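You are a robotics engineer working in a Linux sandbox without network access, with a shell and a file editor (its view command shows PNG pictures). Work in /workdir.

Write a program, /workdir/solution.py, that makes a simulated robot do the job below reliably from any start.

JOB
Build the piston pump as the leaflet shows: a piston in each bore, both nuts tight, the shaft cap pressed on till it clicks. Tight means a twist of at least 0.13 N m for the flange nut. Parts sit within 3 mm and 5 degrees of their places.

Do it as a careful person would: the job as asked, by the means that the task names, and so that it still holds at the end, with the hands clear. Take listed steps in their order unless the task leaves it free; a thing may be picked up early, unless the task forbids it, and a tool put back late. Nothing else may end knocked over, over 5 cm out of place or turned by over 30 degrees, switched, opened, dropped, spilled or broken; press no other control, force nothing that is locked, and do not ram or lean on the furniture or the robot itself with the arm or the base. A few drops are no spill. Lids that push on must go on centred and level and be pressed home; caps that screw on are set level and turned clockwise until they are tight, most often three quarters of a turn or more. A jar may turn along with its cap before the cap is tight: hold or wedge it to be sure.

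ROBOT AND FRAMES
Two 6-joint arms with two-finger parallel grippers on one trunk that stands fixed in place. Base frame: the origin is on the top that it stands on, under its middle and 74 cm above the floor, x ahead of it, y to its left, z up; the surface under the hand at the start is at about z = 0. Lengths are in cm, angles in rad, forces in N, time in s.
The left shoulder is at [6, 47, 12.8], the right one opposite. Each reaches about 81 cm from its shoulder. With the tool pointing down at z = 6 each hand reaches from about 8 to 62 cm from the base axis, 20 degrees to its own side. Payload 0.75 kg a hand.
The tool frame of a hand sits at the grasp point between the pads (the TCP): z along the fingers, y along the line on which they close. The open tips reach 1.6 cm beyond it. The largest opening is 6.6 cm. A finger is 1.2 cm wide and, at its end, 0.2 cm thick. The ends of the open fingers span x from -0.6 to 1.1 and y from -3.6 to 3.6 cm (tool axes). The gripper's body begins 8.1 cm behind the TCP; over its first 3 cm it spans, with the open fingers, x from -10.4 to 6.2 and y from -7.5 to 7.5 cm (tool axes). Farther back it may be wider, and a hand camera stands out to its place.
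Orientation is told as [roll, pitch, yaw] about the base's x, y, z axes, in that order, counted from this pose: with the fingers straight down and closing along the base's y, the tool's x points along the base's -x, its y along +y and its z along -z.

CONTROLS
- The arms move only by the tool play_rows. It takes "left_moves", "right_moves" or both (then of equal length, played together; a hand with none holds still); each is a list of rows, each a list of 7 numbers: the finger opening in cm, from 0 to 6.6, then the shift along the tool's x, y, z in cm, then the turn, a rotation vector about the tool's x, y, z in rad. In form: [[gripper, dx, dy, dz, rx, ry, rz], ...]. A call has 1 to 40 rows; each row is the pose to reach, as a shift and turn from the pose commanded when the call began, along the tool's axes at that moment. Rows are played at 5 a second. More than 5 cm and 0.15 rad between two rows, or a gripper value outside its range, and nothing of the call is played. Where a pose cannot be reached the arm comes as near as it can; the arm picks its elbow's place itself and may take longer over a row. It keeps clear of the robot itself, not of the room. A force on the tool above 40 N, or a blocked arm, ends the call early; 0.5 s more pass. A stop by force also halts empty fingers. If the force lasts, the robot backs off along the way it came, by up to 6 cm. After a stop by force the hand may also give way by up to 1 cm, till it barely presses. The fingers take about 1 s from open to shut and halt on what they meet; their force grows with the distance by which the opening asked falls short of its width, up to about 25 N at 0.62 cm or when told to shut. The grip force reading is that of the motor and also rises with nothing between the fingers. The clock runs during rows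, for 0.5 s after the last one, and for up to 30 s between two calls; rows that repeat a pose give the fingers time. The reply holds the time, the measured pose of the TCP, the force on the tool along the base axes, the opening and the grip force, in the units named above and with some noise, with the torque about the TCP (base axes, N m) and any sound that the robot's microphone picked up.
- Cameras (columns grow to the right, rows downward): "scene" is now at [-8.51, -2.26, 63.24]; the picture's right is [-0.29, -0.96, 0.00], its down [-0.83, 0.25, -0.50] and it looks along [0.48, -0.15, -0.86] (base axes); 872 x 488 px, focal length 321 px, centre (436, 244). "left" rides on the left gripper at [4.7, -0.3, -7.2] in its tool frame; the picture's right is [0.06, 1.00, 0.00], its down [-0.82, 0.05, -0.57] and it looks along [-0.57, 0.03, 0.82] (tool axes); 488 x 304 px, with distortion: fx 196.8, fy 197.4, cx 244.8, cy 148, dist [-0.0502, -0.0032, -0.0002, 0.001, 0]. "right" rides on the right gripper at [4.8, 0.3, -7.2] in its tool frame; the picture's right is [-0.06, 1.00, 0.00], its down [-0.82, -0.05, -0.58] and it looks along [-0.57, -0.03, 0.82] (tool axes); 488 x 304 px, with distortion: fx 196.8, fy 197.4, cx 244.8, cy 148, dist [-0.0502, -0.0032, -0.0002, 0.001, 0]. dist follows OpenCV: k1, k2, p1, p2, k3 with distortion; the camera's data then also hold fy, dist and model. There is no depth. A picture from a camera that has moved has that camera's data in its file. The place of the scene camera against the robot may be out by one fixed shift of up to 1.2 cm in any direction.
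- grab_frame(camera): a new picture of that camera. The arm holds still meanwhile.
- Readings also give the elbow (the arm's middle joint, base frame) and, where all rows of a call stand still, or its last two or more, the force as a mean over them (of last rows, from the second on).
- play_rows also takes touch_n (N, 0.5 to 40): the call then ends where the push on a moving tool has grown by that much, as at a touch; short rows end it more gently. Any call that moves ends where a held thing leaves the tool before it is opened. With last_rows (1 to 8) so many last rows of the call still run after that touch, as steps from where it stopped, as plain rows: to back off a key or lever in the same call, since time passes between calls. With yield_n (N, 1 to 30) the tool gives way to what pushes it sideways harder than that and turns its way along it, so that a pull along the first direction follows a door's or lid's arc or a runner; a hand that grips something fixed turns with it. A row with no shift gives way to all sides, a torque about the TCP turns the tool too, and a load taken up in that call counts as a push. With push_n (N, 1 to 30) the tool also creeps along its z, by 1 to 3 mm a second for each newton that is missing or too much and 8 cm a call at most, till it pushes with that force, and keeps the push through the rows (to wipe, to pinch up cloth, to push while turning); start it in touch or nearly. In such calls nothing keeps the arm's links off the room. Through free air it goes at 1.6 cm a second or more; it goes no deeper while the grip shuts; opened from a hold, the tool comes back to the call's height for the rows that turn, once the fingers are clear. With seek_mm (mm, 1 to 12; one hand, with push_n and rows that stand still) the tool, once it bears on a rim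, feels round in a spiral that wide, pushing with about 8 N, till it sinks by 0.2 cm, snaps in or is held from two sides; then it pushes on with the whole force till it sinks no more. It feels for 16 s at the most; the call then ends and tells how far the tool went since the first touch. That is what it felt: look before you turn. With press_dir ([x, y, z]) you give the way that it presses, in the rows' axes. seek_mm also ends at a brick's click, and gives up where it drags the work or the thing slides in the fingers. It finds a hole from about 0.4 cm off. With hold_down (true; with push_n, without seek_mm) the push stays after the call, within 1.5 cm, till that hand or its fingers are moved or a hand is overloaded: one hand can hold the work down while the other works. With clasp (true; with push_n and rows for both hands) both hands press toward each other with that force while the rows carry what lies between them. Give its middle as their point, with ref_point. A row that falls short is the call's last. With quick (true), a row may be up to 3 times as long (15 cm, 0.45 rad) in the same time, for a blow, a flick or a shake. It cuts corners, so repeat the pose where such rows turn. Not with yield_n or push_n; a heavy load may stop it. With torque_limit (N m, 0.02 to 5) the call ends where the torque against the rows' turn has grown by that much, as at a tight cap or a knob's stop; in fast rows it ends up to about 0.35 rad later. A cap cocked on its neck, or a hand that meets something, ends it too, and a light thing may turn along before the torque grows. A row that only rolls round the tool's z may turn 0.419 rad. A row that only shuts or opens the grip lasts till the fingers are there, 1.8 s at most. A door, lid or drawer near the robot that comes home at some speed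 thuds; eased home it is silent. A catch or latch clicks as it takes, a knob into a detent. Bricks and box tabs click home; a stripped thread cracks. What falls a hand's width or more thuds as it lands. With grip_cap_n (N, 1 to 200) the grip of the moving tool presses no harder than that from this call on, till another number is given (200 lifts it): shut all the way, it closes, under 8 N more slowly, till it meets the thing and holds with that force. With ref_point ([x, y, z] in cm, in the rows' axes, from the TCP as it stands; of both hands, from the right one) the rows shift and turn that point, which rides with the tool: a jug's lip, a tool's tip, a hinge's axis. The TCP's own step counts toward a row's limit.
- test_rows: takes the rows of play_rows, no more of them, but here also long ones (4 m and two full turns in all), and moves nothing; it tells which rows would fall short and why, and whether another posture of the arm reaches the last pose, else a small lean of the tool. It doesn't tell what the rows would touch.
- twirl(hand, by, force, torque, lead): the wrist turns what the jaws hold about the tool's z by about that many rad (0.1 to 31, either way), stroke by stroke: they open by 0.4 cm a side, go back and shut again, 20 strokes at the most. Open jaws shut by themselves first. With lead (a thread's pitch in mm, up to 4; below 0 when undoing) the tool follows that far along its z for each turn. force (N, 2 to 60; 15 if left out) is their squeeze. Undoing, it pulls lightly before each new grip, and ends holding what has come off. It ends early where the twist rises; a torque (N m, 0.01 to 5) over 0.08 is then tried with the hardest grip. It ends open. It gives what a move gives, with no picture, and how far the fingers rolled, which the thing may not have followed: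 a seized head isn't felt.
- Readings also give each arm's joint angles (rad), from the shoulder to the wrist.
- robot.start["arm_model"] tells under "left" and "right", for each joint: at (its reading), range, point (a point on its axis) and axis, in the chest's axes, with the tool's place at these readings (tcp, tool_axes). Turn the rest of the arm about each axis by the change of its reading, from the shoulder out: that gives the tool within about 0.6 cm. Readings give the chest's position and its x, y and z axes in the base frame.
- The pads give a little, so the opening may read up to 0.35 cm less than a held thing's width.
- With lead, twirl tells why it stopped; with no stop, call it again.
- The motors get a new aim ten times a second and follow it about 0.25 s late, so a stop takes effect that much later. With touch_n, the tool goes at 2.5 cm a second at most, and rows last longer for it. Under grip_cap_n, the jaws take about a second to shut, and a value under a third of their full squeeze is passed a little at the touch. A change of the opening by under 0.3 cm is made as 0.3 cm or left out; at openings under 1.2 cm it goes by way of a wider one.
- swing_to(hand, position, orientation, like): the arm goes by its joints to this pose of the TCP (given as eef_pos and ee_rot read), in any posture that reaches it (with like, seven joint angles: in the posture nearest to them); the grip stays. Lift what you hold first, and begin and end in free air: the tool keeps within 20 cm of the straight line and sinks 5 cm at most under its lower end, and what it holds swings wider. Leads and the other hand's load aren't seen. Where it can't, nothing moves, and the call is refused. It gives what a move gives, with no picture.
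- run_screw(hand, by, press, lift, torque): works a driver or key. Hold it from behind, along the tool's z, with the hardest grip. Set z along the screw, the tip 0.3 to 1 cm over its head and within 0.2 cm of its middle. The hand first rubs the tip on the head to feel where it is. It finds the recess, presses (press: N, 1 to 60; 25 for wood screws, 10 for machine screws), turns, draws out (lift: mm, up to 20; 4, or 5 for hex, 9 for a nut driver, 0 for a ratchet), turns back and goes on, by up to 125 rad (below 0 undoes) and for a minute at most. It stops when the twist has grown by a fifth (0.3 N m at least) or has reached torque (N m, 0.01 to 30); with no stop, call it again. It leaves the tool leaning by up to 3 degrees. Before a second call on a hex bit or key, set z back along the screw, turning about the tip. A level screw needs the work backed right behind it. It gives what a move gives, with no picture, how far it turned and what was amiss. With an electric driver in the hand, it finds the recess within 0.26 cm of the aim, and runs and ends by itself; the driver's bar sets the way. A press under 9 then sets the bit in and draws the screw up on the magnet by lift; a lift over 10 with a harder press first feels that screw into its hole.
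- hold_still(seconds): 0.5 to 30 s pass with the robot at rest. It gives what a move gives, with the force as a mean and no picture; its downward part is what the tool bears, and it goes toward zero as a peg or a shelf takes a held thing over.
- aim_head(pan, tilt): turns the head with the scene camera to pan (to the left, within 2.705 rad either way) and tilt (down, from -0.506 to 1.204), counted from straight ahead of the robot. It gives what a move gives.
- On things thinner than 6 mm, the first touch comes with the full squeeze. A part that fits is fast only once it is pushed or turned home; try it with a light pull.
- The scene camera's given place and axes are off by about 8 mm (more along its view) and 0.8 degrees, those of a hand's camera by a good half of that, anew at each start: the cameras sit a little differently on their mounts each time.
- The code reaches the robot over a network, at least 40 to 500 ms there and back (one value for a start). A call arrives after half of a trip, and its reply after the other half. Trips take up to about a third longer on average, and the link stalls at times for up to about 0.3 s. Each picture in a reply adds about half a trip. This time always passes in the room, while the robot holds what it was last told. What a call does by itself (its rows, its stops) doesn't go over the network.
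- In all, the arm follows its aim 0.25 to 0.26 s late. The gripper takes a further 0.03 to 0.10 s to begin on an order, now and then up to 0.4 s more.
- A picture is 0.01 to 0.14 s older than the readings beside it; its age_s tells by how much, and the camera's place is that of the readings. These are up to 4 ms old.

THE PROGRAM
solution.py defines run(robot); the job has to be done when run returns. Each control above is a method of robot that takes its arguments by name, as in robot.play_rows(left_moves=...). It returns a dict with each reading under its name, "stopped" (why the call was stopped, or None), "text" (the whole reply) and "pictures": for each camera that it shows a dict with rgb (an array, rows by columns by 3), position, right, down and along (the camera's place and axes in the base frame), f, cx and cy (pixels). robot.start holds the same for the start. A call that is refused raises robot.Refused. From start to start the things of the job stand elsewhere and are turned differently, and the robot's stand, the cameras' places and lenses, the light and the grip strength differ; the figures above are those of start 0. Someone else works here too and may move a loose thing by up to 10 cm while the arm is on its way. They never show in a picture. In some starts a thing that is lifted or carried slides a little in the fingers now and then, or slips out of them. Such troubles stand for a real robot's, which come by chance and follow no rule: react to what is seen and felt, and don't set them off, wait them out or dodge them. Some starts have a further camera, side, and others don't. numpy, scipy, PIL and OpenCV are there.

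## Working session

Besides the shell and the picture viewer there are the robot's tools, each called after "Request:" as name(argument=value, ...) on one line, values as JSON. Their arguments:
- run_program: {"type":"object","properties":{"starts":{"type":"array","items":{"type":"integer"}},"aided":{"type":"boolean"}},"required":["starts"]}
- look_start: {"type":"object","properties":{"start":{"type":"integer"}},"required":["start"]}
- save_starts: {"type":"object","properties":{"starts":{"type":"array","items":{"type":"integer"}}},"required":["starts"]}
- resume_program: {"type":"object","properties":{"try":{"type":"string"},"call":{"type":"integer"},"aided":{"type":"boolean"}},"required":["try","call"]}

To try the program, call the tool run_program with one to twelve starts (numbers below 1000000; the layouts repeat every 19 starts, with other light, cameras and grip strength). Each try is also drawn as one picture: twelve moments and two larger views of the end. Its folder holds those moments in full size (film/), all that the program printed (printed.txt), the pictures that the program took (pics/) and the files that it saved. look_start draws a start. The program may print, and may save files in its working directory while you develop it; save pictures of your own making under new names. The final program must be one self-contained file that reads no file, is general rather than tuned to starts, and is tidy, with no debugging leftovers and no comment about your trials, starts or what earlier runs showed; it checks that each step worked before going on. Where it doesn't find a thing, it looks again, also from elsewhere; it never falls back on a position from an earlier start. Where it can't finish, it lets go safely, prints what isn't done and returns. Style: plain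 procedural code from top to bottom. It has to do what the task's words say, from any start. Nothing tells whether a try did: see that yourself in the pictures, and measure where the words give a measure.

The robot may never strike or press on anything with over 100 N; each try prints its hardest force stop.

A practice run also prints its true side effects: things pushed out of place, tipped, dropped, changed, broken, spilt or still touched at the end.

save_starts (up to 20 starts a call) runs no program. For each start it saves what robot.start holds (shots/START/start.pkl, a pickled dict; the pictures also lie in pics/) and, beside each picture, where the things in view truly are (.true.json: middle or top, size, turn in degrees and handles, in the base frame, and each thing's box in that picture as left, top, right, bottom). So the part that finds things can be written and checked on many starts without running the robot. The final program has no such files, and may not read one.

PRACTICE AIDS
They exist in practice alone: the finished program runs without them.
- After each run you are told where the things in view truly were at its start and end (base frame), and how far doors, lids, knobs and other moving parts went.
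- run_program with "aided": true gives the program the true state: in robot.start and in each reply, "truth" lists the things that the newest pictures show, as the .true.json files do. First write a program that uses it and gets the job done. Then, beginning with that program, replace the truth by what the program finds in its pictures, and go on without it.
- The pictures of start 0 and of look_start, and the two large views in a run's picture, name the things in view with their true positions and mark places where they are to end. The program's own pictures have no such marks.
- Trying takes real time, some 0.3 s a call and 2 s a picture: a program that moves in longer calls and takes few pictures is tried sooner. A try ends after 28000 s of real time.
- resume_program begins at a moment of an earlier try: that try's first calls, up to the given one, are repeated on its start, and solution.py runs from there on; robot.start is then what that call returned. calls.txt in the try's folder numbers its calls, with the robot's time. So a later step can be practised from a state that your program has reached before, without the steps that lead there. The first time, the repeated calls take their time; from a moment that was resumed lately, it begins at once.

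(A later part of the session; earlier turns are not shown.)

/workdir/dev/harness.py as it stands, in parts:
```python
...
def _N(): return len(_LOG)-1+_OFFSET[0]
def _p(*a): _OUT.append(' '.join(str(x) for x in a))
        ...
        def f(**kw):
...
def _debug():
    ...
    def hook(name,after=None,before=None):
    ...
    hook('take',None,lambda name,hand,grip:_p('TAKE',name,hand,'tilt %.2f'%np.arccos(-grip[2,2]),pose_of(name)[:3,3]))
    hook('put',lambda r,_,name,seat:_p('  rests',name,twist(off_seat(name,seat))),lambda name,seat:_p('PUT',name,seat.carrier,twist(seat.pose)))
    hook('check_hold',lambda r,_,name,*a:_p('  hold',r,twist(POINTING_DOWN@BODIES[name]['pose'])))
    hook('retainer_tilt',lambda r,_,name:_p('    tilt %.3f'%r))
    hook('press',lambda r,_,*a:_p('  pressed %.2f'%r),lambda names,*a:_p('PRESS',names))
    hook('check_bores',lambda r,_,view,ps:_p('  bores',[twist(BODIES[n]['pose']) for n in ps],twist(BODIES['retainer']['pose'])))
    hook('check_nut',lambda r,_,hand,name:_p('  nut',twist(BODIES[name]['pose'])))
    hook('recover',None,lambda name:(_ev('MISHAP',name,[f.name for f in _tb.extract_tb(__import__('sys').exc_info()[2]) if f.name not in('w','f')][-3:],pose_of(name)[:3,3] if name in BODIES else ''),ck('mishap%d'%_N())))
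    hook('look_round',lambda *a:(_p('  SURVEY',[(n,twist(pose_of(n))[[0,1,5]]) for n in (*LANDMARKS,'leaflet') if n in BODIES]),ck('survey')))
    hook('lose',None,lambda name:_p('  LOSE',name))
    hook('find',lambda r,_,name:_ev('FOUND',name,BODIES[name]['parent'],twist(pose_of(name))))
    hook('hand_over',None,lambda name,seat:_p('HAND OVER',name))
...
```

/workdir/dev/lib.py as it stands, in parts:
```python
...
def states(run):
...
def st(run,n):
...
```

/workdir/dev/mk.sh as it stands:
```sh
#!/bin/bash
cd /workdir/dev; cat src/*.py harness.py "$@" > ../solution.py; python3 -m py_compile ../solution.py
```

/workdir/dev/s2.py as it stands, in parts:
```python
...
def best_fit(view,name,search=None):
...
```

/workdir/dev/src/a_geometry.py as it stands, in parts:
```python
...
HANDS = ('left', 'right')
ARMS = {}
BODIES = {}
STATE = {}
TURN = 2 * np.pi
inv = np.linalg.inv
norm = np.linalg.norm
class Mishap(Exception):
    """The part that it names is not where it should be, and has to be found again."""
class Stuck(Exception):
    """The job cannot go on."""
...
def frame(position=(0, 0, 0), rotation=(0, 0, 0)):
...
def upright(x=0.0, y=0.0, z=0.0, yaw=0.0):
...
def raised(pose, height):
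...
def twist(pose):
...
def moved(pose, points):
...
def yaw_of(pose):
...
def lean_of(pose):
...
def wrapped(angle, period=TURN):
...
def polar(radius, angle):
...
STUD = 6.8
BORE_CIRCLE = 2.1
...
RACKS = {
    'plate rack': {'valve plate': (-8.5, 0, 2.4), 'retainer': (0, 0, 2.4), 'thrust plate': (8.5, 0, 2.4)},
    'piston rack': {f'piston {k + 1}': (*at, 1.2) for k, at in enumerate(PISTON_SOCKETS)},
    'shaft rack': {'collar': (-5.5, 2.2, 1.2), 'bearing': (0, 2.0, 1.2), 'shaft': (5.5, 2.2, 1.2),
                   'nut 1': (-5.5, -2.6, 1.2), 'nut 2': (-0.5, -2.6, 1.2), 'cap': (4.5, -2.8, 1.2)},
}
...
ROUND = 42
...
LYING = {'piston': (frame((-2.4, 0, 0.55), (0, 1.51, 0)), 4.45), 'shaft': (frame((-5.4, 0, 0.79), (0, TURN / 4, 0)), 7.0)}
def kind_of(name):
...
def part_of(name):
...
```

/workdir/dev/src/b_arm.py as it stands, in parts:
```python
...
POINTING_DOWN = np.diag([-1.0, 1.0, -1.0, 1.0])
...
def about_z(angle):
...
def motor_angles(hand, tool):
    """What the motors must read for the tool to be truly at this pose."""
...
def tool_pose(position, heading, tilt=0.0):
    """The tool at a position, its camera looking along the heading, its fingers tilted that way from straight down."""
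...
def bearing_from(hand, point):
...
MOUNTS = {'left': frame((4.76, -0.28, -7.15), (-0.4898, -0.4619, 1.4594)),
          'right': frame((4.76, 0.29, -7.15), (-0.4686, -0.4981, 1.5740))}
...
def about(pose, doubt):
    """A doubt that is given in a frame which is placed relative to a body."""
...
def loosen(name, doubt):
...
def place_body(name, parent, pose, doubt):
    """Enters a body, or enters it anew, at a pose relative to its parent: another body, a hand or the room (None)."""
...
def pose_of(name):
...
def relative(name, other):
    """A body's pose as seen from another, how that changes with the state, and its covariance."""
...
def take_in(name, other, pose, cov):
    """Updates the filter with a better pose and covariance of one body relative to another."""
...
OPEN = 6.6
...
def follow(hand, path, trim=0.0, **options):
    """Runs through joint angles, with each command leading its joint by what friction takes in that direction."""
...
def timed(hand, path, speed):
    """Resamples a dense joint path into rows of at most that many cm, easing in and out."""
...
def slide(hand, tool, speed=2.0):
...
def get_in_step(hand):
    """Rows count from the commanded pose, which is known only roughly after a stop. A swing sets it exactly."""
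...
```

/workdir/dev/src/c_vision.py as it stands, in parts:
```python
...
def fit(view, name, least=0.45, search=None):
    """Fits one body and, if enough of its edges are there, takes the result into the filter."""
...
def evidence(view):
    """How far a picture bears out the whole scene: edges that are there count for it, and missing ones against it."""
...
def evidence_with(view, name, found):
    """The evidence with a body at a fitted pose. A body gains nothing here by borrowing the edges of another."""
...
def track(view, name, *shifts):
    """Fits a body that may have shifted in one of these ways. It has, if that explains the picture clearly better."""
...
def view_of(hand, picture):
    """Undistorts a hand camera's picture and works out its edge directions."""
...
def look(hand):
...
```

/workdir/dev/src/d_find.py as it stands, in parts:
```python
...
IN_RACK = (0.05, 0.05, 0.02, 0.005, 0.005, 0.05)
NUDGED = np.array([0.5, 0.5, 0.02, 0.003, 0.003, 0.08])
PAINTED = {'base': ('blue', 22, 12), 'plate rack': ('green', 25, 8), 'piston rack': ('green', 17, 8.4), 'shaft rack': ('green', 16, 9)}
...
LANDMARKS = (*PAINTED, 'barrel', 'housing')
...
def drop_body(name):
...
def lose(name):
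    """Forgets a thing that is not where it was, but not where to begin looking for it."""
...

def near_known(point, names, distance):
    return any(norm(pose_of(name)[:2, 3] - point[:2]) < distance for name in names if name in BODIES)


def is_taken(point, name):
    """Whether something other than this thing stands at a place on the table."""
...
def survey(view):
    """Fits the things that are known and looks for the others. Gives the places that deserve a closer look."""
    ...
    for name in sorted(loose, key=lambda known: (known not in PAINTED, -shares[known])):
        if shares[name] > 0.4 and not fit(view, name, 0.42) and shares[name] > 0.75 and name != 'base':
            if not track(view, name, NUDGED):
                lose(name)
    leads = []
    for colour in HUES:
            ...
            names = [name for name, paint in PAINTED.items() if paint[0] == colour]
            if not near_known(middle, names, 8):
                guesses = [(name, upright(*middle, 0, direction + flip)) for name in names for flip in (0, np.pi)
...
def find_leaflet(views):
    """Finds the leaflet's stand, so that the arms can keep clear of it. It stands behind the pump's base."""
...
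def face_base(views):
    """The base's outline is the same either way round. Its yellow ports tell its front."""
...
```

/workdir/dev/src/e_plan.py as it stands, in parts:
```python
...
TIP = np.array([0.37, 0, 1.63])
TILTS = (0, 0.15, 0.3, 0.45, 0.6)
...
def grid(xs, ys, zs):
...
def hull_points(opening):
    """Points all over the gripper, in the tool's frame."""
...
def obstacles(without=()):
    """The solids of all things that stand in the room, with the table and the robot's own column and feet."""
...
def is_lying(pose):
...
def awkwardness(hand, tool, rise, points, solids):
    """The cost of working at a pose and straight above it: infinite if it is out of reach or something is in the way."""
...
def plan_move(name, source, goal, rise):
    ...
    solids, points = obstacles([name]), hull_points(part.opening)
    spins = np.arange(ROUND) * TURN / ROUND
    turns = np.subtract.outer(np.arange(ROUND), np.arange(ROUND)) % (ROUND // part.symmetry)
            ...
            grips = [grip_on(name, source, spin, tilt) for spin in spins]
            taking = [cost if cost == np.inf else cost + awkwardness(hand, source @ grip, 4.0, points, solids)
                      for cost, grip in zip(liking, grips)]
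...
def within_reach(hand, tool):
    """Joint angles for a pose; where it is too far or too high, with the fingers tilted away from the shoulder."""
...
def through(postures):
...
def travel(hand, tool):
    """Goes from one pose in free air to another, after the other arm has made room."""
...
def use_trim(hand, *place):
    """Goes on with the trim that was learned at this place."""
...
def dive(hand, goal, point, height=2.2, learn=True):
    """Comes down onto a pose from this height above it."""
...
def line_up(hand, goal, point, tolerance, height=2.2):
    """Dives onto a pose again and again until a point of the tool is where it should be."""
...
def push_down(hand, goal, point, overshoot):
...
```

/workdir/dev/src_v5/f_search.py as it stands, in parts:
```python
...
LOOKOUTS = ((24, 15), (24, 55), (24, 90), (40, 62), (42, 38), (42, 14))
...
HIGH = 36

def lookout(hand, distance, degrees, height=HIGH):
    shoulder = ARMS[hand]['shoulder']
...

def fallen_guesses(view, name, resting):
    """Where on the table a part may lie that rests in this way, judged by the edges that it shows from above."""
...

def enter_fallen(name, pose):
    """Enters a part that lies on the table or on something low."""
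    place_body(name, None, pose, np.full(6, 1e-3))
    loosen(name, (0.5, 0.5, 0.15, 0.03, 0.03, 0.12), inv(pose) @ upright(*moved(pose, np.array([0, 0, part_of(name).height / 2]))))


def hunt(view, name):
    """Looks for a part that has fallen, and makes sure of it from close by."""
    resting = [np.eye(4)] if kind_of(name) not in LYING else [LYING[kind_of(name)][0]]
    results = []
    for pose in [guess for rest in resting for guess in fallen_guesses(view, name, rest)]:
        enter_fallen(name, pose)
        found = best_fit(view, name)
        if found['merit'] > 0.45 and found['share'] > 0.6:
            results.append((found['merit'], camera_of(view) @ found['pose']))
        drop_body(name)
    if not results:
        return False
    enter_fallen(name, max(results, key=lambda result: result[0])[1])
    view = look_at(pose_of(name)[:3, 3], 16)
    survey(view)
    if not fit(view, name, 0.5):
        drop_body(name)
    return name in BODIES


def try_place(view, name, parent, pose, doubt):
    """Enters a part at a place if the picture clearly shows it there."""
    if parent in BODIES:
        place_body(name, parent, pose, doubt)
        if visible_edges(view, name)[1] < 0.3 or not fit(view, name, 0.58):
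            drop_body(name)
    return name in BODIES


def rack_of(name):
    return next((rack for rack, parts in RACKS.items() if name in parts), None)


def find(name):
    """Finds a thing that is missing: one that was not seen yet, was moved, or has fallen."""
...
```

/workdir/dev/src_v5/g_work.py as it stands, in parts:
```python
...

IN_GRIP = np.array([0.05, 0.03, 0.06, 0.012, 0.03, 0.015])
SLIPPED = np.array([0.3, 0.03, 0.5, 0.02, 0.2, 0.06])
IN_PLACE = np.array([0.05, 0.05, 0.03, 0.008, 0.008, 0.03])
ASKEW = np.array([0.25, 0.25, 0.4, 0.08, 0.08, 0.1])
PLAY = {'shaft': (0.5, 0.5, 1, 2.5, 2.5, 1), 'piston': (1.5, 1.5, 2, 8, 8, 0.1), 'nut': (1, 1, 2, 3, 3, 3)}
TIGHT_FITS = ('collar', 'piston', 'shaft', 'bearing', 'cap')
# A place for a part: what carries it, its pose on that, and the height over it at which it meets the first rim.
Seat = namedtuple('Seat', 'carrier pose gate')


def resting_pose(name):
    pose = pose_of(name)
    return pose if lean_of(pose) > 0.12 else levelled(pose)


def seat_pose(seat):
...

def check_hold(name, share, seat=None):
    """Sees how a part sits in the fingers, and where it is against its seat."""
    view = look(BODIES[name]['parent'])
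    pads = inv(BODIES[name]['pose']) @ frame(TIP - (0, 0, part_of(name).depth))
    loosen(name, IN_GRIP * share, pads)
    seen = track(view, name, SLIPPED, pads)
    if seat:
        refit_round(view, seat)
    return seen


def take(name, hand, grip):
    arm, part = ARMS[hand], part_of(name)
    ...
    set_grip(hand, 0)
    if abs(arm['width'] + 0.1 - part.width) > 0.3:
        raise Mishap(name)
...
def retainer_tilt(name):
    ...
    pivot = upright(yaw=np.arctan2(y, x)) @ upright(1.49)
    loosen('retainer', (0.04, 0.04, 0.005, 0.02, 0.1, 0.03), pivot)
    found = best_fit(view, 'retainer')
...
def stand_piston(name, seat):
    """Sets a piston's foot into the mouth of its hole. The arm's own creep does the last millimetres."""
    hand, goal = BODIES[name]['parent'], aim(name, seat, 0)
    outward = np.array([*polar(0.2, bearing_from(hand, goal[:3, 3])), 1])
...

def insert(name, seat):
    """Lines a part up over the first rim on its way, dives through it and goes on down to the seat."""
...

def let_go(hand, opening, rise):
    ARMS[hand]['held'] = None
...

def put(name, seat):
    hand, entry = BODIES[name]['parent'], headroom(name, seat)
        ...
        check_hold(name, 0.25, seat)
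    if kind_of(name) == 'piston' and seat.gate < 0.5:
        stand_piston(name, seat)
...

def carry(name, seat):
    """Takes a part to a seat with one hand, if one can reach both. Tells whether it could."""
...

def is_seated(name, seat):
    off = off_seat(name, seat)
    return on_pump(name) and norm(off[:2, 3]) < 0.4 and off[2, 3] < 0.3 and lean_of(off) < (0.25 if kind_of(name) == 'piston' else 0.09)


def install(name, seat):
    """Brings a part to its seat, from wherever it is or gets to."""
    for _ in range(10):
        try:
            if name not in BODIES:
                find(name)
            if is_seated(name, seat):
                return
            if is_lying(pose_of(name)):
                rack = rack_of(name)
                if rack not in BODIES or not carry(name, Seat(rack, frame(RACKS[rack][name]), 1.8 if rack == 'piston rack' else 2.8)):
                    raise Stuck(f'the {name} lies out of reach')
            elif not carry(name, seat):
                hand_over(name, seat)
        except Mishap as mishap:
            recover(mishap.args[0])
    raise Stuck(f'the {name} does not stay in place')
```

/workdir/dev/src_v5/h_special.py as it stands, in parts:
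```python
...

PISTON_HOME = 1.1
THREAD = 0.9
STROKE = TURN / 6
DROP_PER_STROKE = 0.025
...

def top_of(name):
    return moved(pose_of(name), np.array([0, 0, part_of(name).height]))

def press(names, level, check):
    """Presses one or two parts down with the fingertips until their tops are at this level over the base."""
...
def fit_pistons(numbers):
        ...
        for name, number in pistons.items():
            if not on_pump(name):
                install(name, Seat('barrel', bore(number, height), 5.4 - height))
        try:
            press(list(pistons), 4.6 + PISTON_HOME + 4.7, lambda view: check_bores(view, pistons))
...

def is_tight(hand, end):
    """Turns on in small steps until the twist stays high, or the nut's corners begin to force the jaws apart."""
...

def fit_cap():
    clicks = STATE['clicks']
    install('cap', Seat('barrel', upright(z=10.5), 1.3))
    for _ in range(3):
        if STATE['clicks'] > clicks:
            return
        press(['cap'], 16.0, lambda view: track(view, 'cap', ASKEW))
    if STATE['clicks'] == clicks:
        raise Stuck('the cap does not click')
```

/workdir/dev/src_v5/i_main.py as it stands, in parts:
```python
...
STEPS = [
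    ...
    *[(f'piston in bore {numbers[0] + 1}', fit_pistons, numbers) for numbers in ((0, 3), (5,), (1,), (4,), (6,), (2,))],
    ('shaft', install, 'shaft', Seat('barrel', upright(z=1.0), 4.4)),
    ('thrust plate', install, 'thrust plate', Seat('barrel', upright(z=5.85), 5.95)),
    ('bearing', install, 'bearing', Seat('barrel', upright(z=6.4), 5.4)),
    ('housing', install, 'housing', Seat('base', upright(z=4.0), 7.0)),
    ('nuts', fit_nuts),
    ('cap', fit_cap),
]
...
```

View /tmp/a.png

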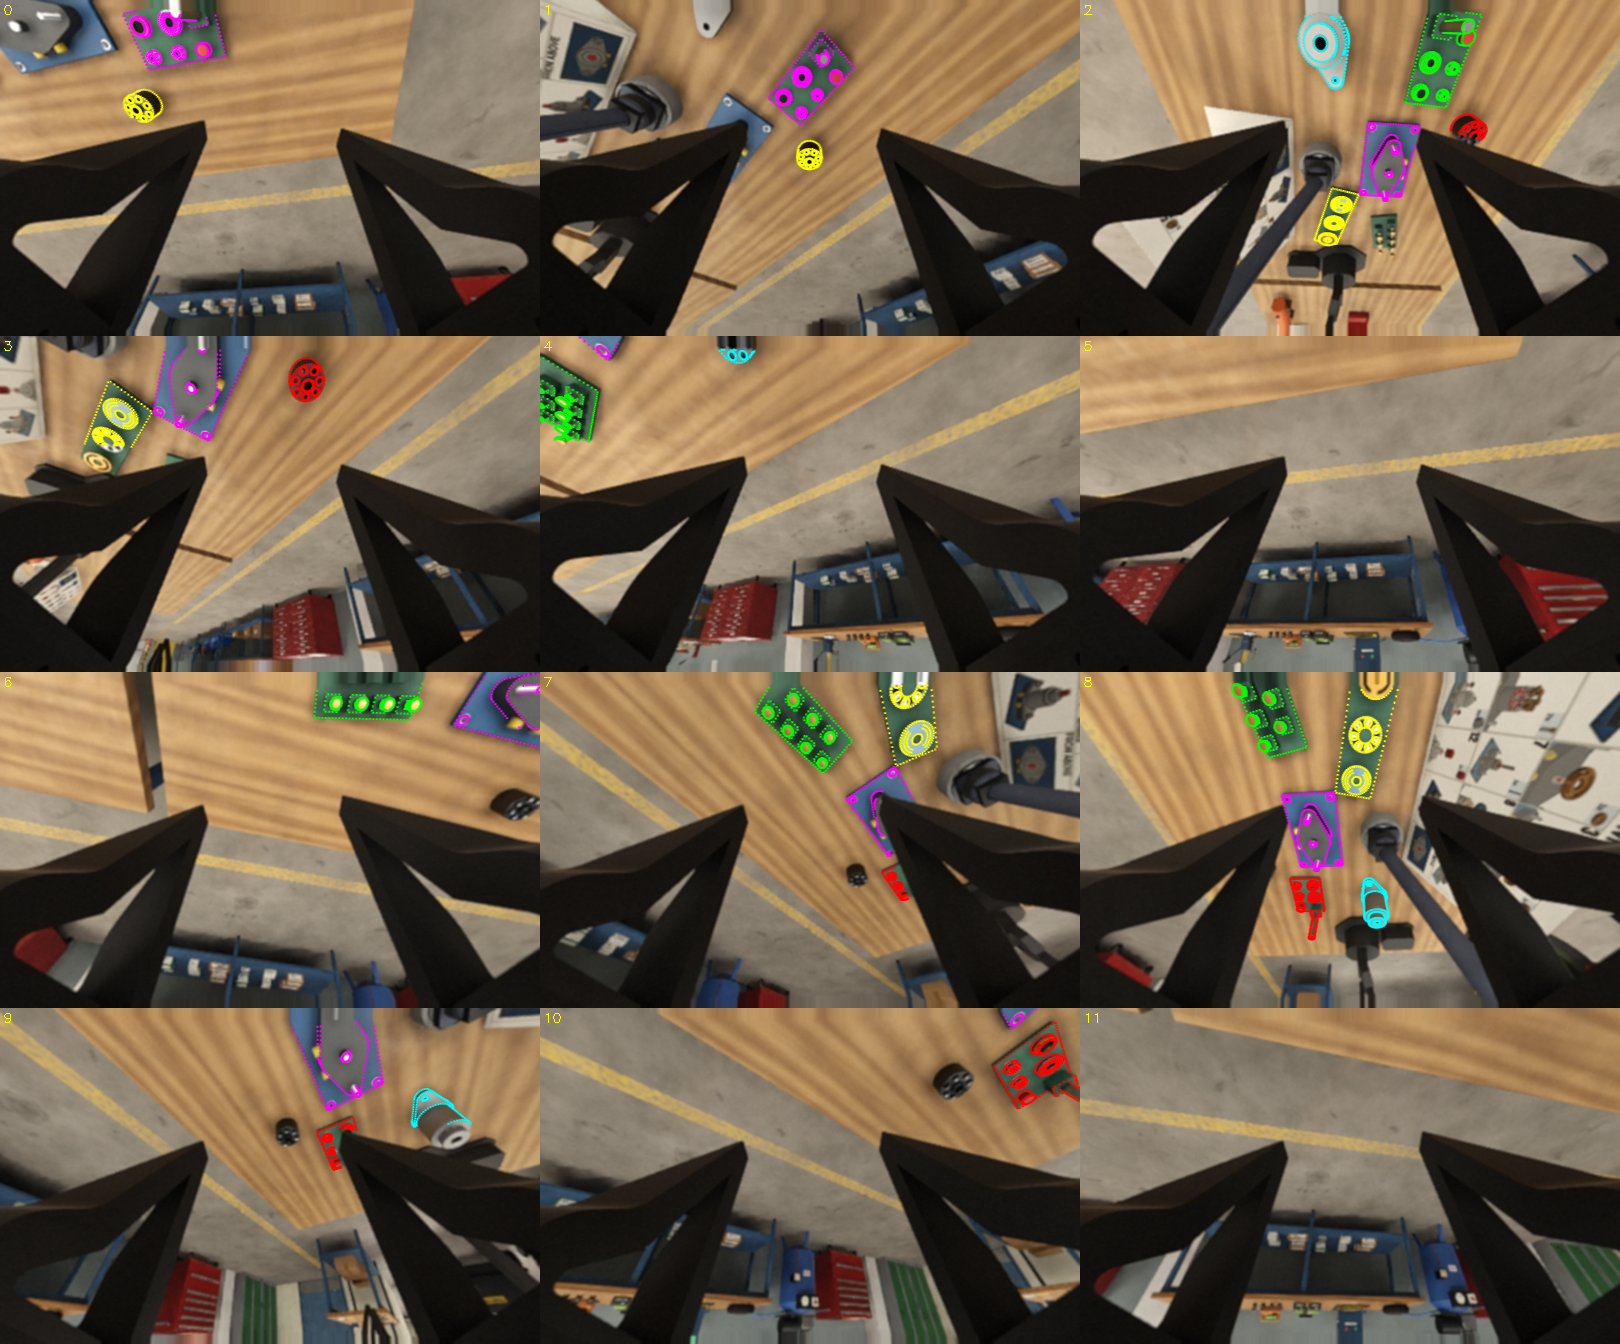

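```bash
cd /workdir/dev; cat > ed.py <<'P'
def sub(f,a,b,n=1):
    s=open('/workdir/dev/src/'+f).read(); assert s.count(a)>=1,(f,a); assert n==0 or s.count(a)==n,(f,a,s.count(a)); open('/workdir/dev/src/'+f,'w').write(s.replace(a,b))
def between(f,a,b,new):
    s=open('/workdir/dev/src/'+f).read(); i=s.index(a); j=s.index(b,i) if b else len(s); open('/workdir/dev/src/'+f,'w').write(s[:i]+new+s[j:])
P
python3 - <<'P'
from ed import *
sub('d_find.py','''        if shares[name] > 0.4 and not fit(view, name, 0.42) and shares[name] > 0.75 and name != 'base':
            if not track(view, name, NUDGED):
                lose(name)
''','''        plain = shares[name] > 0.75 and norm(relative(name, view['camera'])[0][:3, 3]) < 55
        if shares[name] > 0.4 and not fit(view, name, 0.42) and plain and name != 'base' and not track(view, name, NUDGED):
            lose(name)
''')
between('f_search.py','def lookout(','def fallen_guesses','''def lookout(hand, distance, degrees):
    shoulder = ARMS[hand]['shoulder']
    heading = -np.sign(shoulder[1]) * np.radians(degrees)
    position = (*shoulder[:2] + polar(min(distance, 42), heading), HIGH)
    return tool_pose(position, heading, np.clip((distance - 30) / 45, 0, 0.55))


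def look_at(point, height, turn=0.0):
    """Takes a picture of a place from about this high over it, with the hand that has the better view."""
    solids, points, choices = obstacles(), hull_points(OPEN), []
    for hand in HANDS:
        heading = bearing_from(hand, point) + turn
        for back, tilt, more in grid(np.arange(-3, 37, 3), TILTS, (0, 8)):
            tool = tool_pose(point + (*polar(-back, heading), height + more), heading, tilt)
            _, down, ahead = moved(inv(tool @ MOUNTS[hand]), point)
            cost = 0.1 * np.hypot(down, ahead) + 4 * abs(np.arctan2(down, ahead) + 0.2) + tilt + 0.4 * (hand != STATE['busy'])
            if not choices or cost < min(choices, key=lambda choice: choice[0])[0]:
                choices.append((cost + awkwardness(hand, tool, 0, points, solids), hand, tool))
    _, hand, tool = min(choices, key=lambda choice: choice[0])
    ARMS[hand]['opening'] = OPEN
    travel(hand, tool)
    return look(hand)


def views_round(point):
    """Pictures of a place and its surroundings, and then of all the table."""
    for offset in ((0, 0), (9, 0), (-9, 0), (0, 12), (0, -12)) if point is not None else ():
        yield look_at(point * (1, 1, 0) + (*offset, 0), 24)
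    for hand in sorted(HANDS, key=lambda hand: hand != STATE['busy']):
        for place in MORE_LOOKOUTS + LOOKOUTS:
            travel(hand, lookout(hand, *place))
            yield look(hand)


''')
between('f_search.py','def enter_fallen(',None,'''def enter_fallen(name, pose):
    """Enters a part that lies on the table or on something low."""
    middle = moved(pose, np.array([0, 0, part_of(name).height / 2]))
    place_body(name, None, pose, np.full(6, 1e-3))
    loosen(name, about(inv(pose) @ upright(*middle), (0.5, 0.5, 0.15, 0.03, 0.03, 0.12)))


def choose_place(view, name, places, least):
    """Enters a part that is missing at the likeliest of some places, if the picture shows it at any of them."""
    best, bar = None, evidence(view) + 7
    for place, *arguments in places:
        place(name, *arguments)
        found = best_fit(view, name)
        if found['merit'] > least and found['share'] > 0.25:
            score = evidence_with(view, name, found)
            if score > bar:
                best, bar = (place, arguments, found), score + 2
        drop_body(name)
    if best:
        place, arguments, found = best
        place(name, *arguments)
        take_in(name, view['camera'], found['pose'], found['cov'])
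    return best is not None


def hunt(view, name, tried):
    """Looks for a part that has fallen, and makes sure of it from close by and from two sides."""
    resting = [np.eye(4)] if kind_of(name) not in LYING else [LYING[kind_of(name)][0]]
    guesses = [pose for rest in resting for pose in fallen_guesses(view, name, rest)]
    if not choose_place(view, name, [(enter_fallen, pose) for pose in guesses if not is_near(pose[:3, 3], tried, 2.5)], 0.45):
        return False
    tried.append(pose_of(name)[:3, 3])
    for turn in (0, 0.8):
        pose = pose_of(name)
        view = look_at(pose[:3, 3], 11, turn)
        drop_body(name)
        survey(view)
        if not choose_place(view, name, [(enter_fallen, pose)], 0.48):
            return False
    return True


def find_on_seat(view, name, seat):
    """Looks for a part on the way into its seat, at any height. Near the top it may lean."""
    if name in BODIES:
        lose(name)
    refit_round(view, seat)
    top = seat.gate - 0.3
    places = [(place_body, seat.carrier, raised(seat.pose, height), GUIDED if seat.release and height < top or not height else PERCHED)
              for height in np.linspace(0, top, 1 + int(np.ceil(top)))]
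    return choose_place(view, name, places, 0.42)


def rack_of(name):
    return next((rack for rack, parts in RACKS.items() if name in parts), None)


def find(name, seat=None):
    """Finds a thing that is missing: one that was not seen yet, was moved, or has fallen."""
    rack, last, tried = rack_of(name), STATE['last_seen'].get(name), []
    if seat and last is not None and is_near(last, [seat_pose(seat)[:3, 3]], 5):
        top = seat_pose(seat)[:3, 3] + (0, 0, part_of(name).height)
        if any(find_on_seat(look_at(top, seat.gate + 4, turn), name, seat) for turn in (0, 0.8)):
            return
    for view in views_round(last):
        leads = survey(view)
        for lead in leads:
            if (name in PAINTED or name in STATE['stock'] and rack not in BODIES) and name not in BODIES and not is_near(lead, tried, 6):
                tried.append(lead)
                view = look_at(lead, 28)
                survey(view)
        if name in BODIES:
            return
        if rack in BODIES and choose_place(view, name, [(place_body, rack, frame(RACKS[rack][name]), GUIDED)], 0.5):
            STATE['stock'].add(name)
            return
        if rack and (rack in BODIES or name not in STATE['stock']) and hunt(view, name, tried):
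            STATE['stock'].discard(name)
            return
    raise Stuck(f'the {name} was not found')


def look_round():
    """Finds the base, the racks, the loose parts and the leaflet."""
    views, leads = [], []
    for hand in HANDS:
        fit(view_of(hand, STATE['robot'].start['pictures'][hand]), hand + ' fingers')
        start = pose_of(hand)
        rising = [within_reach(hand, raised(start, height)) for height in np.linspace(0, max(1, HIGH - start[2, 3]), 6)[1:]]
        follow(hand, timed(hand, through([ARMS[hand]['q'], *rising, motor_angles(hand, lookout(hand, 26, 0))]), 3.0))
        get_in_step(hand)
    for hand in HANDS:
        for place in LOOKOUTS:
            follow(hand, timed(hand, through([ARMS[hand]['q'], motor_angles(hand, lookout(hand, *place))]), 3.0))
            views.append(look(hand))
            leads += survey(views[-1])
        follow(hand, timed(hand, through([ARMS[hand]['q'], motor_angles(hand, lookout(hand, 26, 0))]), 3.0))
    if 'base' not in BODIES:
        find('base')
        views.append(look_at(pose_of('base')[:3, 3], 30))
    face_base(views)
    find_leaflet(views)
    for lead in leads:
        if not set(PAINTED) <= set(BODIES) and not is_near(lead, places_of(PAINTED), 12):
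            survey(look_at(lead, 28))
    for name in LANDMARKS:
        if name not in BODIES:
            find(name)


''')
between('d_find.py','def near_known(','def is_taken','''def places_of(names):
    return [pose_of(name)[:3, 3] for name in names if name in BODIES]


def is_near(point, places, distance):
    return any(norm(place[:2] - point[:2]) < distance for place in places)


''')
sub('d_find.py',"if not near_known(middle, names, 8):","if not is_near(middle, places_of(names), 8):")
sub('d_find.py',"NUDGED = np","GUIDED = (0.06, 0.06, 0.25, 0.012, 0.012, 0.2)\nPERCHED = (0.08, 0.08, 0.15, 0.07, 0.07, 0.2)\nNUDGED = np")

between('g_work.py','IN_GRIP =','def resting_pose','''IN_GRIP = np.array([0.05, 0.03, 0.06, 0.012, 0.03, 0.015])
SAGGED = (0.03, 0.03, 0.6, 0.005, 0.005, 0.005)
SLIPPED = (0.3, 0.03, 0.5, 0.02, 0.2, 0.06)
IN_PLACE = np.array([0.05, 0.05, 0.03, 0.008, 0.008, 0.03])
ASKEW = (0.25, 0.25, 0.4, 0.08, 0.08, 0.1)
PLAY = {'shaft': (0.5, 0.5, 1, 2.5, 2.5, 1), 'piston': (1.5, 1.5, 2, 8, 8, 0.1), 'nut': (1, 1, 2, 3, 3, 3)}
OVERSHOOT = {'piston': 1.5, 'bearing': 2.6, 'cap': 2.0}
# Where to try again when a part meets the rim: the camera tells least well how far ahead a part is.
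RETRIES = ((0, 0), (0.11, 0), (-0.11, 0), (0, 0.1), (0, -0.1), (0.22, 0), (-0.22, 0))
# A place for a part: what carries it, its pose on that, the height over it at which it meets the first rim, and the
# height at which it is let go if it is then pressed or screwed home.
Seat = namedtuple('Seat', 'carrier pose gate release', defaults=[0])


''')
between('g_work.py','def check_hold(','def take','''def check_hold(name, share, seat=None):
    """Sees how a part sits in the fingers, and where it is against its seat."""
    view, pose = look(BODIES[name]['parent']), pose_of(name)
    if seat:
        refit_round(view, seat)
    pads = inv(BODIES[name]['pose']) @ frame(TIP - (0, 0, part_of(name).depth))
    loosen(name, about(pads, IN_GRIP * share))
    return track(view, name, about(inv(pose) @ frame(pose[:3, 3]), SAGGED), about(pads, SLIPPED))


''')
sub('g_work.py',"abs(arm['width'] + 0.1 - part.width) > 0.3","abs(arm['width'] + 0.1 - part.width) > 0.33")
sub('g_work.py',"loosen('retainer', (0.04, 0.04, 0.005, 0.02, 0.1, 0.03), pivot)","loosen('retainer', about(pivot, (0.04, 0.04, 0.005, 0.02, 0.1, 0.03)))")
sub('g_work.py',"hand, goal = BODIES[name]['parent'], aim(name, seat, 0)","hand, goal = BODIES[name]['parent'], aim(name, seat, seat.release)")
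between('g_work.py','def insert(','def let_go','''def has_entered(name, seat, lean):
    """Whether a part is on its seat, or far enough in to be pressed or screwed home."""
    off = off_seat(name, seat)
    return norm(off[:2, 3]) < 0.4 and off[2, 3] < max(seat.release + 0.33, seat.gate - 0.55 if seat.release else 0) and lean_of(off) < lean


def insert(name, seat):
    """Lines a part up over the first rim on its way, dives through it and goes on down."""
    hand, bottom = BODIES[name]['parent'], max(seat.release, 0.1)
    for attempt, (ahead, aside) in enumerate(RETRIES):
        offset = frame(about_z(yaw_of(pose_of(hand) @ POINTING_DOWN)) @ (ahead, aside, 0))
        line_up(hand, offset @ aim(name, seat, seat.gate + 0.3), foot_of(name), 0.07 if seat.gate else 0.3)
        dive(hand, offset @ aim(name, seat, max(seat.gate - 0.6, bottom - 0.05)), foot_of(name), learn=False)
        if off_seat(name, seat)[2, 3] > bottom + 0.1:
            push_down(hand, offset @ aim(name, seat, bottom), foot_of(name), OVERSHOOT.get(kind_of(name), 1.2) + 0.15 * attempt)
        check_hold(name, 0.5)
        if has_entered(name, seat, 0.15):
            return
        slide(hand, aim(name, seat, seat.gate + 0.8), 1.0)
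        if not ARMS[hand]['in step']:
            get_in_step(hand)
        loosen_pump()
        check_hold(name, 1, seat)
    raise Stuck(f'the {name} does not go on')


''')
between('g_work.py',"    if kind_of(name) == 'piston' and seat.gate < 0.5:",'def carry','''    if kind_of(name) == 'piston' and seat.release > seat.gate - 0.5:
        stand_piston(name, seat)
    else:
        insert(name, seat)
    height = max(seat.release, off_seat(name, seat)[2, 3] - 0.15) if seat.release else 0
    doubt = IN_PLACE * PLAY.get(kind_of(name), 1) if seat.carrier else (0.3, 0.3, 0.02, 0.002, 0.002, 0.05)
    place_body(name, seat.carrier, raised(seat.pose, height), doubt)
    part = part_of(name)
    let_go(hand, part.opening, 3.0 + (part.height - part.pinch) * (name != 'shaft'))
    loosen_pump()
    view = look(hand)
    if seat.carrier:
        fit(view, 'base' if on_pump(name) else seat.carrier, 0.5)
    seen = seat.release or track(view, name, ASKEW)
    refit_round(view, seat)
    slide(hand, raised(pose_of(hand), max(0.3, entry - height - 1.5)), 1.0)
    if not seen:
        raise Mishap(name)


''')
between('g_work.py','def is_seated(',None,'''def is_seated(name, seat):
    turned = name in ('valve plate', 'retainer') and abs(wrapped(yaw_of(off_seat(name, seat)), TURN / part_of(name).symmetry)) > 0.08
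    return on_pump(name) and not turned and has_entered(name, seat, 0.2 if kind_of(name) == 'piston' else 0.09)


def install(name, seat):
    """Brings a part to its seat, from wherever it is or gets to."""
    for _ in range(10):
        try:
            if name not in BODIES:
                find(name, seat)
            if is_seated(name, seat):
                return
            if is_lying(pose_of(name)):
                rack = rack_of(name)
                if rack not in BODIES or not carry(name, Seat(rack, frame(RACKS[rack][name]), 1.8 if rack == 'piston rack' else 2.8)):
                    raise Stuck(f'the {name} lies out of reach')
            elif not carry(name, seat):
                hand_over(name, seat)
        except Mishap as mishap:
            recover(mishap.args[0])
    raise Stuck(f'the {name} does not stay in place')


''')
P
grep -h "rests retainer\|rests valve" ../runs/050_start*/trace.txt | sed 's/  */ /g'
```

```text
 rests valve plate [-0.05 -0.01 0. 0.01 -0.01 -0. ]
 rests retainer [ 0.02 0.05 0.09 0.02 -0. -0. ]
 rests valve plate [ 0.01 0.03 0.01 0. -0. -0. ]
 rests retainer [0.01 0.14 0.09 0.01 0. 0. ]
 rests valve plate [ 0.2 -0.1 -0.01 0.01 -0. 0. ]
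 rests retainer [ 0. -0.02 0.07 0.02 -0. 0. ]
 rests valve plate [-0.02 0.03 0.02 0. -0.01 0. ]
 rests valve plate [-0.03 0.05 0.03 0. -0.01 -0. ]
 rests retainer [-0. 0.16 0.07 -0. 0. 0. ]
 rests valve plate [-0.06 0.06 0.01 0. -0.01 0. ]
 rests valve plate [ 0.01 0.05 0.01 0. -0.01 0. ]
 rests retainer [ 0.03 0.02 0.09 0.01 -0.01 0. ]
 rests valve plate [-0. 0.05 0.02 0.01 -0. 0. ]
 rests retainer [ 0.01 0.1 0.07 -0.01 -0. -0.01]
 rests valve plate [ 0.03 0.03 -0.01 0.01 -0. -0. ]
 rests retainer [ 0.11 0.19 0.32 -0.11 0.1 0. ]
 rests retainer [ 0.05 0.11 0.08 0.01 -0. -0.01]
 rests valve plate [-0.01 0.06 0.01 0. -0.01 0. ]
 rests retainer [0. 0. 0.07 0. 0.01 0.01]
```

```bash
cd /workdir/dev; python3 - <<'P'
from ed import *
between('g_work.py',"    let_go(hand, part.opening, 3.0 + (",'def carry','''    let_go(hand, part.opening, part.height - part.pinch + 3)
    loosen_pump()
    seen = seat.release or check_rest(hand, name, seat)
    if entry - height > part.height + 3:
        slide(hand, raised(pose_of(hand), entry - height - 2), 1.0)
    if not seen:
        raise Mishap(name)


''')
sub('g_work.py','def put(','''def check_rest(hand, name, seat):
    """Sees how a part has come to rest."""
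    view = look(hand)
    if seat.carrier:
        fit(view, 'base' if on_pump(name) else seat.carrier, 0.5)
    seen = track(view, name, ASKEW)
    refit_round(view, seat)
    return seen


def put(''')
sub('g_work.py',"    if entry - height > part.height + 3:\n        slide(hand, raised(pose_of(hand), entry - height - 2), 1.0)","    if entry - height > 4.5:\n        slide(hand, raised(pose_of(hand), entry - height - 2), 1.0)")
sub('e_plan.py',"awkwardness(hand, source @ grip, 4.0, points, solids)","awkwardness(hand, source @ grip, lift, points, solids)")
sub('e_plan.py',"    spins = np.arange(ROUND)","    lift = max(4, part.height - part.pinch + 3.3)\n    spins = np.arange(ROUND)")
between('h_special.py','PISTON_HOME','STROKE =','')
between('h_special.py','def press(','def is_tight','''def check_seats(hand, seats):
    """Sees how high each of these parts stands in its seat."""
    view = look(hand)
    for name, seat in seats.items():
        if not find_on_seat(view, name, seat):
            raise Mishap(name)


def press(seats):
    """Presses one or two parts home with the fingertips, and tells whether they are there."""
    names = list(seats)
    tops = np.array([top_of(name) for name in names])
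    across = tops[-1] - tops[0]
    headings = np.arctan2(across[1], across[0]) + TURN / 4 + np.arange(0, TURN, TURN / (2 if len(names) == 2 else 16))
    opening = 2.3 if 'bearing' in seats else max(0.3, norm(across) - 0.25)
    hand, (tool, _) = easiest([[tool_pose(tops.mean(0) + (0, 0, height), heading, tilt) @ frame(-TIP) for height in (0.3, -0.7)]
                               for heading in headings for tilt in TILTS], 3.2, opening, names)
    tips = TIP + (0.4 * (lean_of(tool @ POINTING_DOWN) > 0.1), 0, 0.1)

    def over(points, height):
        pose = tool.copy()
        pose[:3, 3] = (*points.mean(0)[:2], points[:, 2].max() + height) - tool[:3, :3] @ tips
        return pose
    ARMS[hand]['opening'] = opening
    travel(hand, over(tops, 3.4))
    check_seats(hand, seats)
    if not all(is_seated(name, seat) for name, seat in seats.items()):
        return False
    use_trim(hand, 'press', kind_of(names[0]))
    dive(hand, over(np.array([top_of(name) for name in names]), 1.3), tips)
    refit_round(look(hand), seats[names[0]])
    line_up(hand, over(np.array([top_of(name) for name in names]), 0.5), tips, 0.1)
    homes = np.array([pose_of(name)[:3, 3] if kind_of(name) == 'piston' else top_of(name) for name in names])
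    homes[:, 2] = seat_pose(seats[names[0]])[2, 3] + part_of(names[0]).height - 0.6 * ('cap' in seats)
    left = push_down(hand, over(homes, 0), tips, 4.2)
    slide(hand, raised(pose_of(hand), tops[:, 2].max() + 3.4 - moved(pose_of(hand), tips)[2]), 1.0)
    loosen_pump()
    check_seats(hand, seats)
    return all(off_seat(name, seat)[2, 3] < (0.6 if left < 0.2 else 0.25) for name, seat in seats.items())


def press_in(seats):
    """Brings one or two push-fit parts into their seats and presses them home."""
    for _ in range(6):
        for name, seat in seats.items():
            install(name, seat)
        try:
            if press(seats):
                return
        except Mishap as mishap:
            recover(mishap.args[0])
    raise Stuck(f'the {name} does not go home')


def fit_pistons(numbers):
    """The loose retainer tips if one piston is pushed into it alone. So the first two are stood on opposite holes and
    pressed in together; they then hold the retainer for the others."""
    release = 4.0 if len(numbers) == 2 else 1.8
    press_in({f'piston {number + 1}': Seat('barrel', upright(*polar(BORE_CIRCLE, number * TURN / 7), 1.1), 4.3, release)
              for number in numbers})


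''')
sub('h_special.py',"""        if not on_pump(name):
            install(name, Seat('base', upright(side * STUD, 0, 5.2 + THREAD), 7.0 - 5.2 - THREAD))
""","""        install(name, Seat('base', upright(side * STUD, 0, 5.2), 1.8, 0.9))
""")
between('h_special.py','def fit_cap(',None,'''def fit_cap():
    seat, clicks = Seat('barrel', upright(z=10.25), 1.55, 0.25), STATE['clicks']
    for _ in range(5):
        install('cap', seat)
        try:
            if STATE['clicks'] == clicks:
                press({'cap': seat})
            else:
                check_seats(STATE['busy'], {'cap': seat})
        except Mishap:
            recover('cap')
            continue
        if STATE['clicks'] > clicks and is_seated('cap', seat._replace(release=0)):
            return
    raise Stuck('the cap does not click')


''')
sub('i_main.py',"('shaft', install, 'shaft', Seat('barrel', upright(z=1.0), 4.4)),","('shaft', press_in, {'shaft': Seat('barrel', upright(z=1.0), 4.4, 0.1)}),")
sub('i_main.py',"('bearing', install, 'bearing', Seat('barrel', upright(z=6.4), 5.4)),","('bearing', press_in, {'bearing': Seat('barrel', upright(z=6.4), 5.4, 4.3)}),")
s=open('harness.py').read()
s=s.replace("""    hook('press',lambda r,_,*a:_p('  pressed %.2f'%r),lambda names,*a:_p('PRESS',names))
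    hook('check_bores',lambda r,_,view,ps:_p('  bores',[twist(BODIES[n]['pose']) for n in ps],twist(BODIES['retainer']['pose'])))
""","""    hook('press',lambda r,_,*a:_p('  pressed',r),lambda seats:_p('PRESS',list(seats)))
    hook('find_on_seat',lambda r,_,view,name,seat:_p('  onseat',name,r,twist(off_seat(name,seat)) if r else ''))
    hook('evidence',lambda r,_,view:_p('    fit ev %.0f'%r))
    hook('look_at',None,lambda point,height,turn=0:_p('  LOOK AT',point,height,turn))
    hook('slide',lambda r,_,hand,goal,s=0:_p('    slide',_N(),pose_of(hand)[:3,3]))
""")
s=s.replace("hook('find',lambda r,_,name:","hook('find',lambda r,_,name,*a:").replace("    hook('lose',None,lambda name:_p('  LOSE',name))\n","    hook('lose',None,lambda name:_p('    fit LOSE',name))\n")
s=s.replace("""_p('  rests',name,twist(off_seat(name,seat)))""","""_p('  rests',name,twist(off_seat(name,seat)))""")
open('harness.py','w').write(s)
P
grep -n "near_known\|PISTON_HOME\|THREAD\|TIGHT_FITS\|check_bores\|bore(" src/*.py; ./mk.sh pw.py; cat > und.py <<'P'
import ast,builtins,sys,glob
src=''.join(open(f).read() for f in sorted(glob.glob('/workdir/dev/src/*.py'))); t=ast.parse(src)
import symtable
top=symtable.symtable(src,'s','exec'); G={s.get_name() for s in top.get_symbols() if s.is_assigned() or s.is_imported() or s.is_namespace()}|set(dir(builtins)); used=set()
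def walk(tb):
    for s in tb.get_symbols():
        if s.is_global() and s.is_referenced():
            used.add(s.get_name())
            if s.get_name() not in G: print('undefined',s.get_name(),'in',tb.get_name())
    for c in tb.get_children(): walk(c)
walk(top); print('unused',[g for g in G-set(dir(builtins))-used]); print('long',[i+1 for i,l in enumerate(src.split('\n')) if len(l)>132])
P
python3 und.py
```

```text
unused ['fit_pistons', 'run']
long [776, 1056, 1327, 1346, 1524, 1635, 1649]
```

```bash
cd /workdir/dev; python3 - <<'P'
from ed import *
between('h_special.py','def fit_cap(',None,'')
sub('h_special.py',"""        install(name, Seat('base', upright(side * STUD, 0, 5.2), 1.8, 0.9))
""","""        if not on_pump(name):
            install(name, Seat('base', upright(side * STUD, 0, 5.2), 1.8, 0.9))
""")
between('h_special.py','def press(','def fit_pistons','''def press(seats, beyond):
    """Presses one or two parts with the fingertips until they are home or this far beyond. Tells whether they are home."""
    names = list(seats)
    seat, tops = seats[names[0]], tops_of(names)
    home = seat_pose(seat)[2, 3] + part_of(names[0]).height
    middle, across = tops.mean(0), tops[-1] - tops[0]
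    headings = np.arctan2(across[1], across[0]) + TURN / 4 + np.arange(0, TURN, TURN / (2 if len(names) == 2 else 16))
    opening = 2.3 if 'bearing' in seats else max(0.3, norm(across) - 0.25)
    hand, (tool, _) = easiest([[tool_pose((*middle[:2], z + 0.4), heading, tilt) @ frame(-TIP) for z in (middle[2], home)]
                               for heading in headings for tilt in TILTS], 3.2, opening, names)
    tips = TIP + (0.4 * (lean_of(tool @ POINTING_DOWN) > 0.1), 0, 0.1)

    def over(points, height):
        pose = tool.copy()
        pose[:3, 3] = (*points.mean(0)[:2], points[:, 2].max() + height) - tool[:3, :3] @ tips
        return pose
    ARMS[hand]['opening'] = opening
    travel(hand, over(tops, 3.4))
    check_seats(hand, seats)
    if not all(is_seated(name, seats[name]) for name in names):
        return False
    use_trim(hand, 'press', kind_of(names[0]))
    dive(hand, over(tops_of(names), 1.3), tips)
    refit_round(look(hand), seat)
    line_up(hand, over(tops_of(names), 0.5), tips, 0.1)
    homes = np.array(places_of(names)) if kind_of(names[0]) == 'piston' else tops_of(names)
    homes[:, 2] = home - beyond
    left = push_down(hand, over(homes, 0), tips, 4.2) - beyond
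    slide(hand, raised(pose_of(hand), tops[:, 2].max() + 3.4 - moved(pose_of(hand), tips)[2]), 1.0)
    loosen_pump()
    check_seats(hand, seats)
    return all(off_seat(name, seats[name])[2, 3] < (0.6 if left < 0.2 else 0.25) for name in names)


def press_in(seats, clicks=0):
    """Brings one or two push-fit parts into their seats and presses them home, with as many clicks as they should give."""
    clicks += STATE['clicks']
    for _ in range(6):
        for name, seat in seats.items():
            install(name, seat)
        try:
            if press(seats, 0.6 * (STATE['clicks'] < clicks)) and STATE['clicks'] >= clicks:
                return
        except Mishap as mishap:
            recover(mishap.args[0])
    raise Stuck(f'the {name} does not go home')


''')
between('h_special.py','def top_of(','def check_seats','''def tops_of(names):
    return np.array([moved(pose_of(name), np.array([0, 0, part_of(name).height])) for name in names])


''')
sub('i_main.py',"('cap', fit_cap),","('cap', press_in, {'cap': Seat('barrel', upright(z=10.25), 1.55, 0.25)}, 1),")
s=open('harness.py').read().replace("lambda seats:_p('PRESS'","lambda seats,b:_p('PRESS'"); open('harness.py','w').write(s)
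P
python3 und.py; cat > s3.py <<'P'
from lib import *
class Stop(Exception): pass
def travel(hand,tool):
    print('  travel',hand,tool[:3,3].round(1),'tilt %.2f'%lean_of(tool@POINTING_DOWN),motor_angles(hand,tool).round(2)); raise Stop
def tr(f,*a):
    t=time.time()
    try: print(f(*a))
    except Stop: pass
    print('  %.1fs'%(time.time()-t))
for run in sys.argv[1:]:
    seen=set()
    for n,(hand,chain,_,_) in states(run).items():
        fs=[c[0] for c in chain]; name=chain[0][1].get('name')
        if fs[0]=='put' and kind_of(name) not in seen:
            seen.add(kind_of(name)); view=st(run,n)
            seat={'piston':Seat('barrel',upright(*polar(2.1,0),1.1),4.3,4.0),'nut':Seat('base',upright(*BODIES[name]['pose'][:2,3],5.2),1.8,.9)}.get(kind_of(name)) or [s[3] if s[1] is install else s[2][name] for s in STEPS if s[0]==name][0]
            t=time.time(); r=find_on_seat(view,name,seat); print(run,n,name,r,twist(off_seat(name,seat)).round(2) if r else '',r and is_seated(name,seat),'%.1fs'%(time.time()-t))
            if r and seat.release and kind_of(name)!='nut': tr(press,{name:seat},0)
            if name in('barrel','housing'): tr(look_at,seat_pose(seat)[:3,3]+(0,0,part_of(name).height),seat.gate+4,0.8); tr(look_at,np.array([60,10,0]),24); tr(look_at,np.array([8,25,0]),11)
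P
python3 s3.py 050_start7 050_start8
```

```text
unused ['fit_pistons', 'run']
long [776, 1056, 1327, 1346, 1524, 1635, 1649]
050_start7 56 valve plate True [-0.06 -0.02  0.01  0.01 -0.    0.  ] True 0.5s
050_start7 76 barrel True [ 0.06 -0.02  0.12  0.01  0.01 -0.  ] True 0.3sTraceback (most recent call last):
  File "/workdir/dev/s3.py", line 19, in <module>
    if name in('barrel','housing'): tr(look_at,seat_pose(seat)[:3,3]+(0,0,part_of(name).height),seat.gate+4,0.8); tr(look_at,np.array([60,10,0]),24); tr(look_at,np.array([8,25,0]),11)
                                    ~~^^^^^^^^^^^^^^^^^^^^^^^^^^^^^^^^^^^^^^^^^^^^^^^^^^^^^^^^^^^^^^^^^^^^^^^^^^
  File "/workdir/dev/s3.py", line 7, in tr
    try: print(f(*a))
               ~^^^^
  File "src", line 1242, in look_at
  File "src", line 1124, in travel
  File "src", line 483, in follow
  File "src", line 461, in send
KeyError: 'robot'
```

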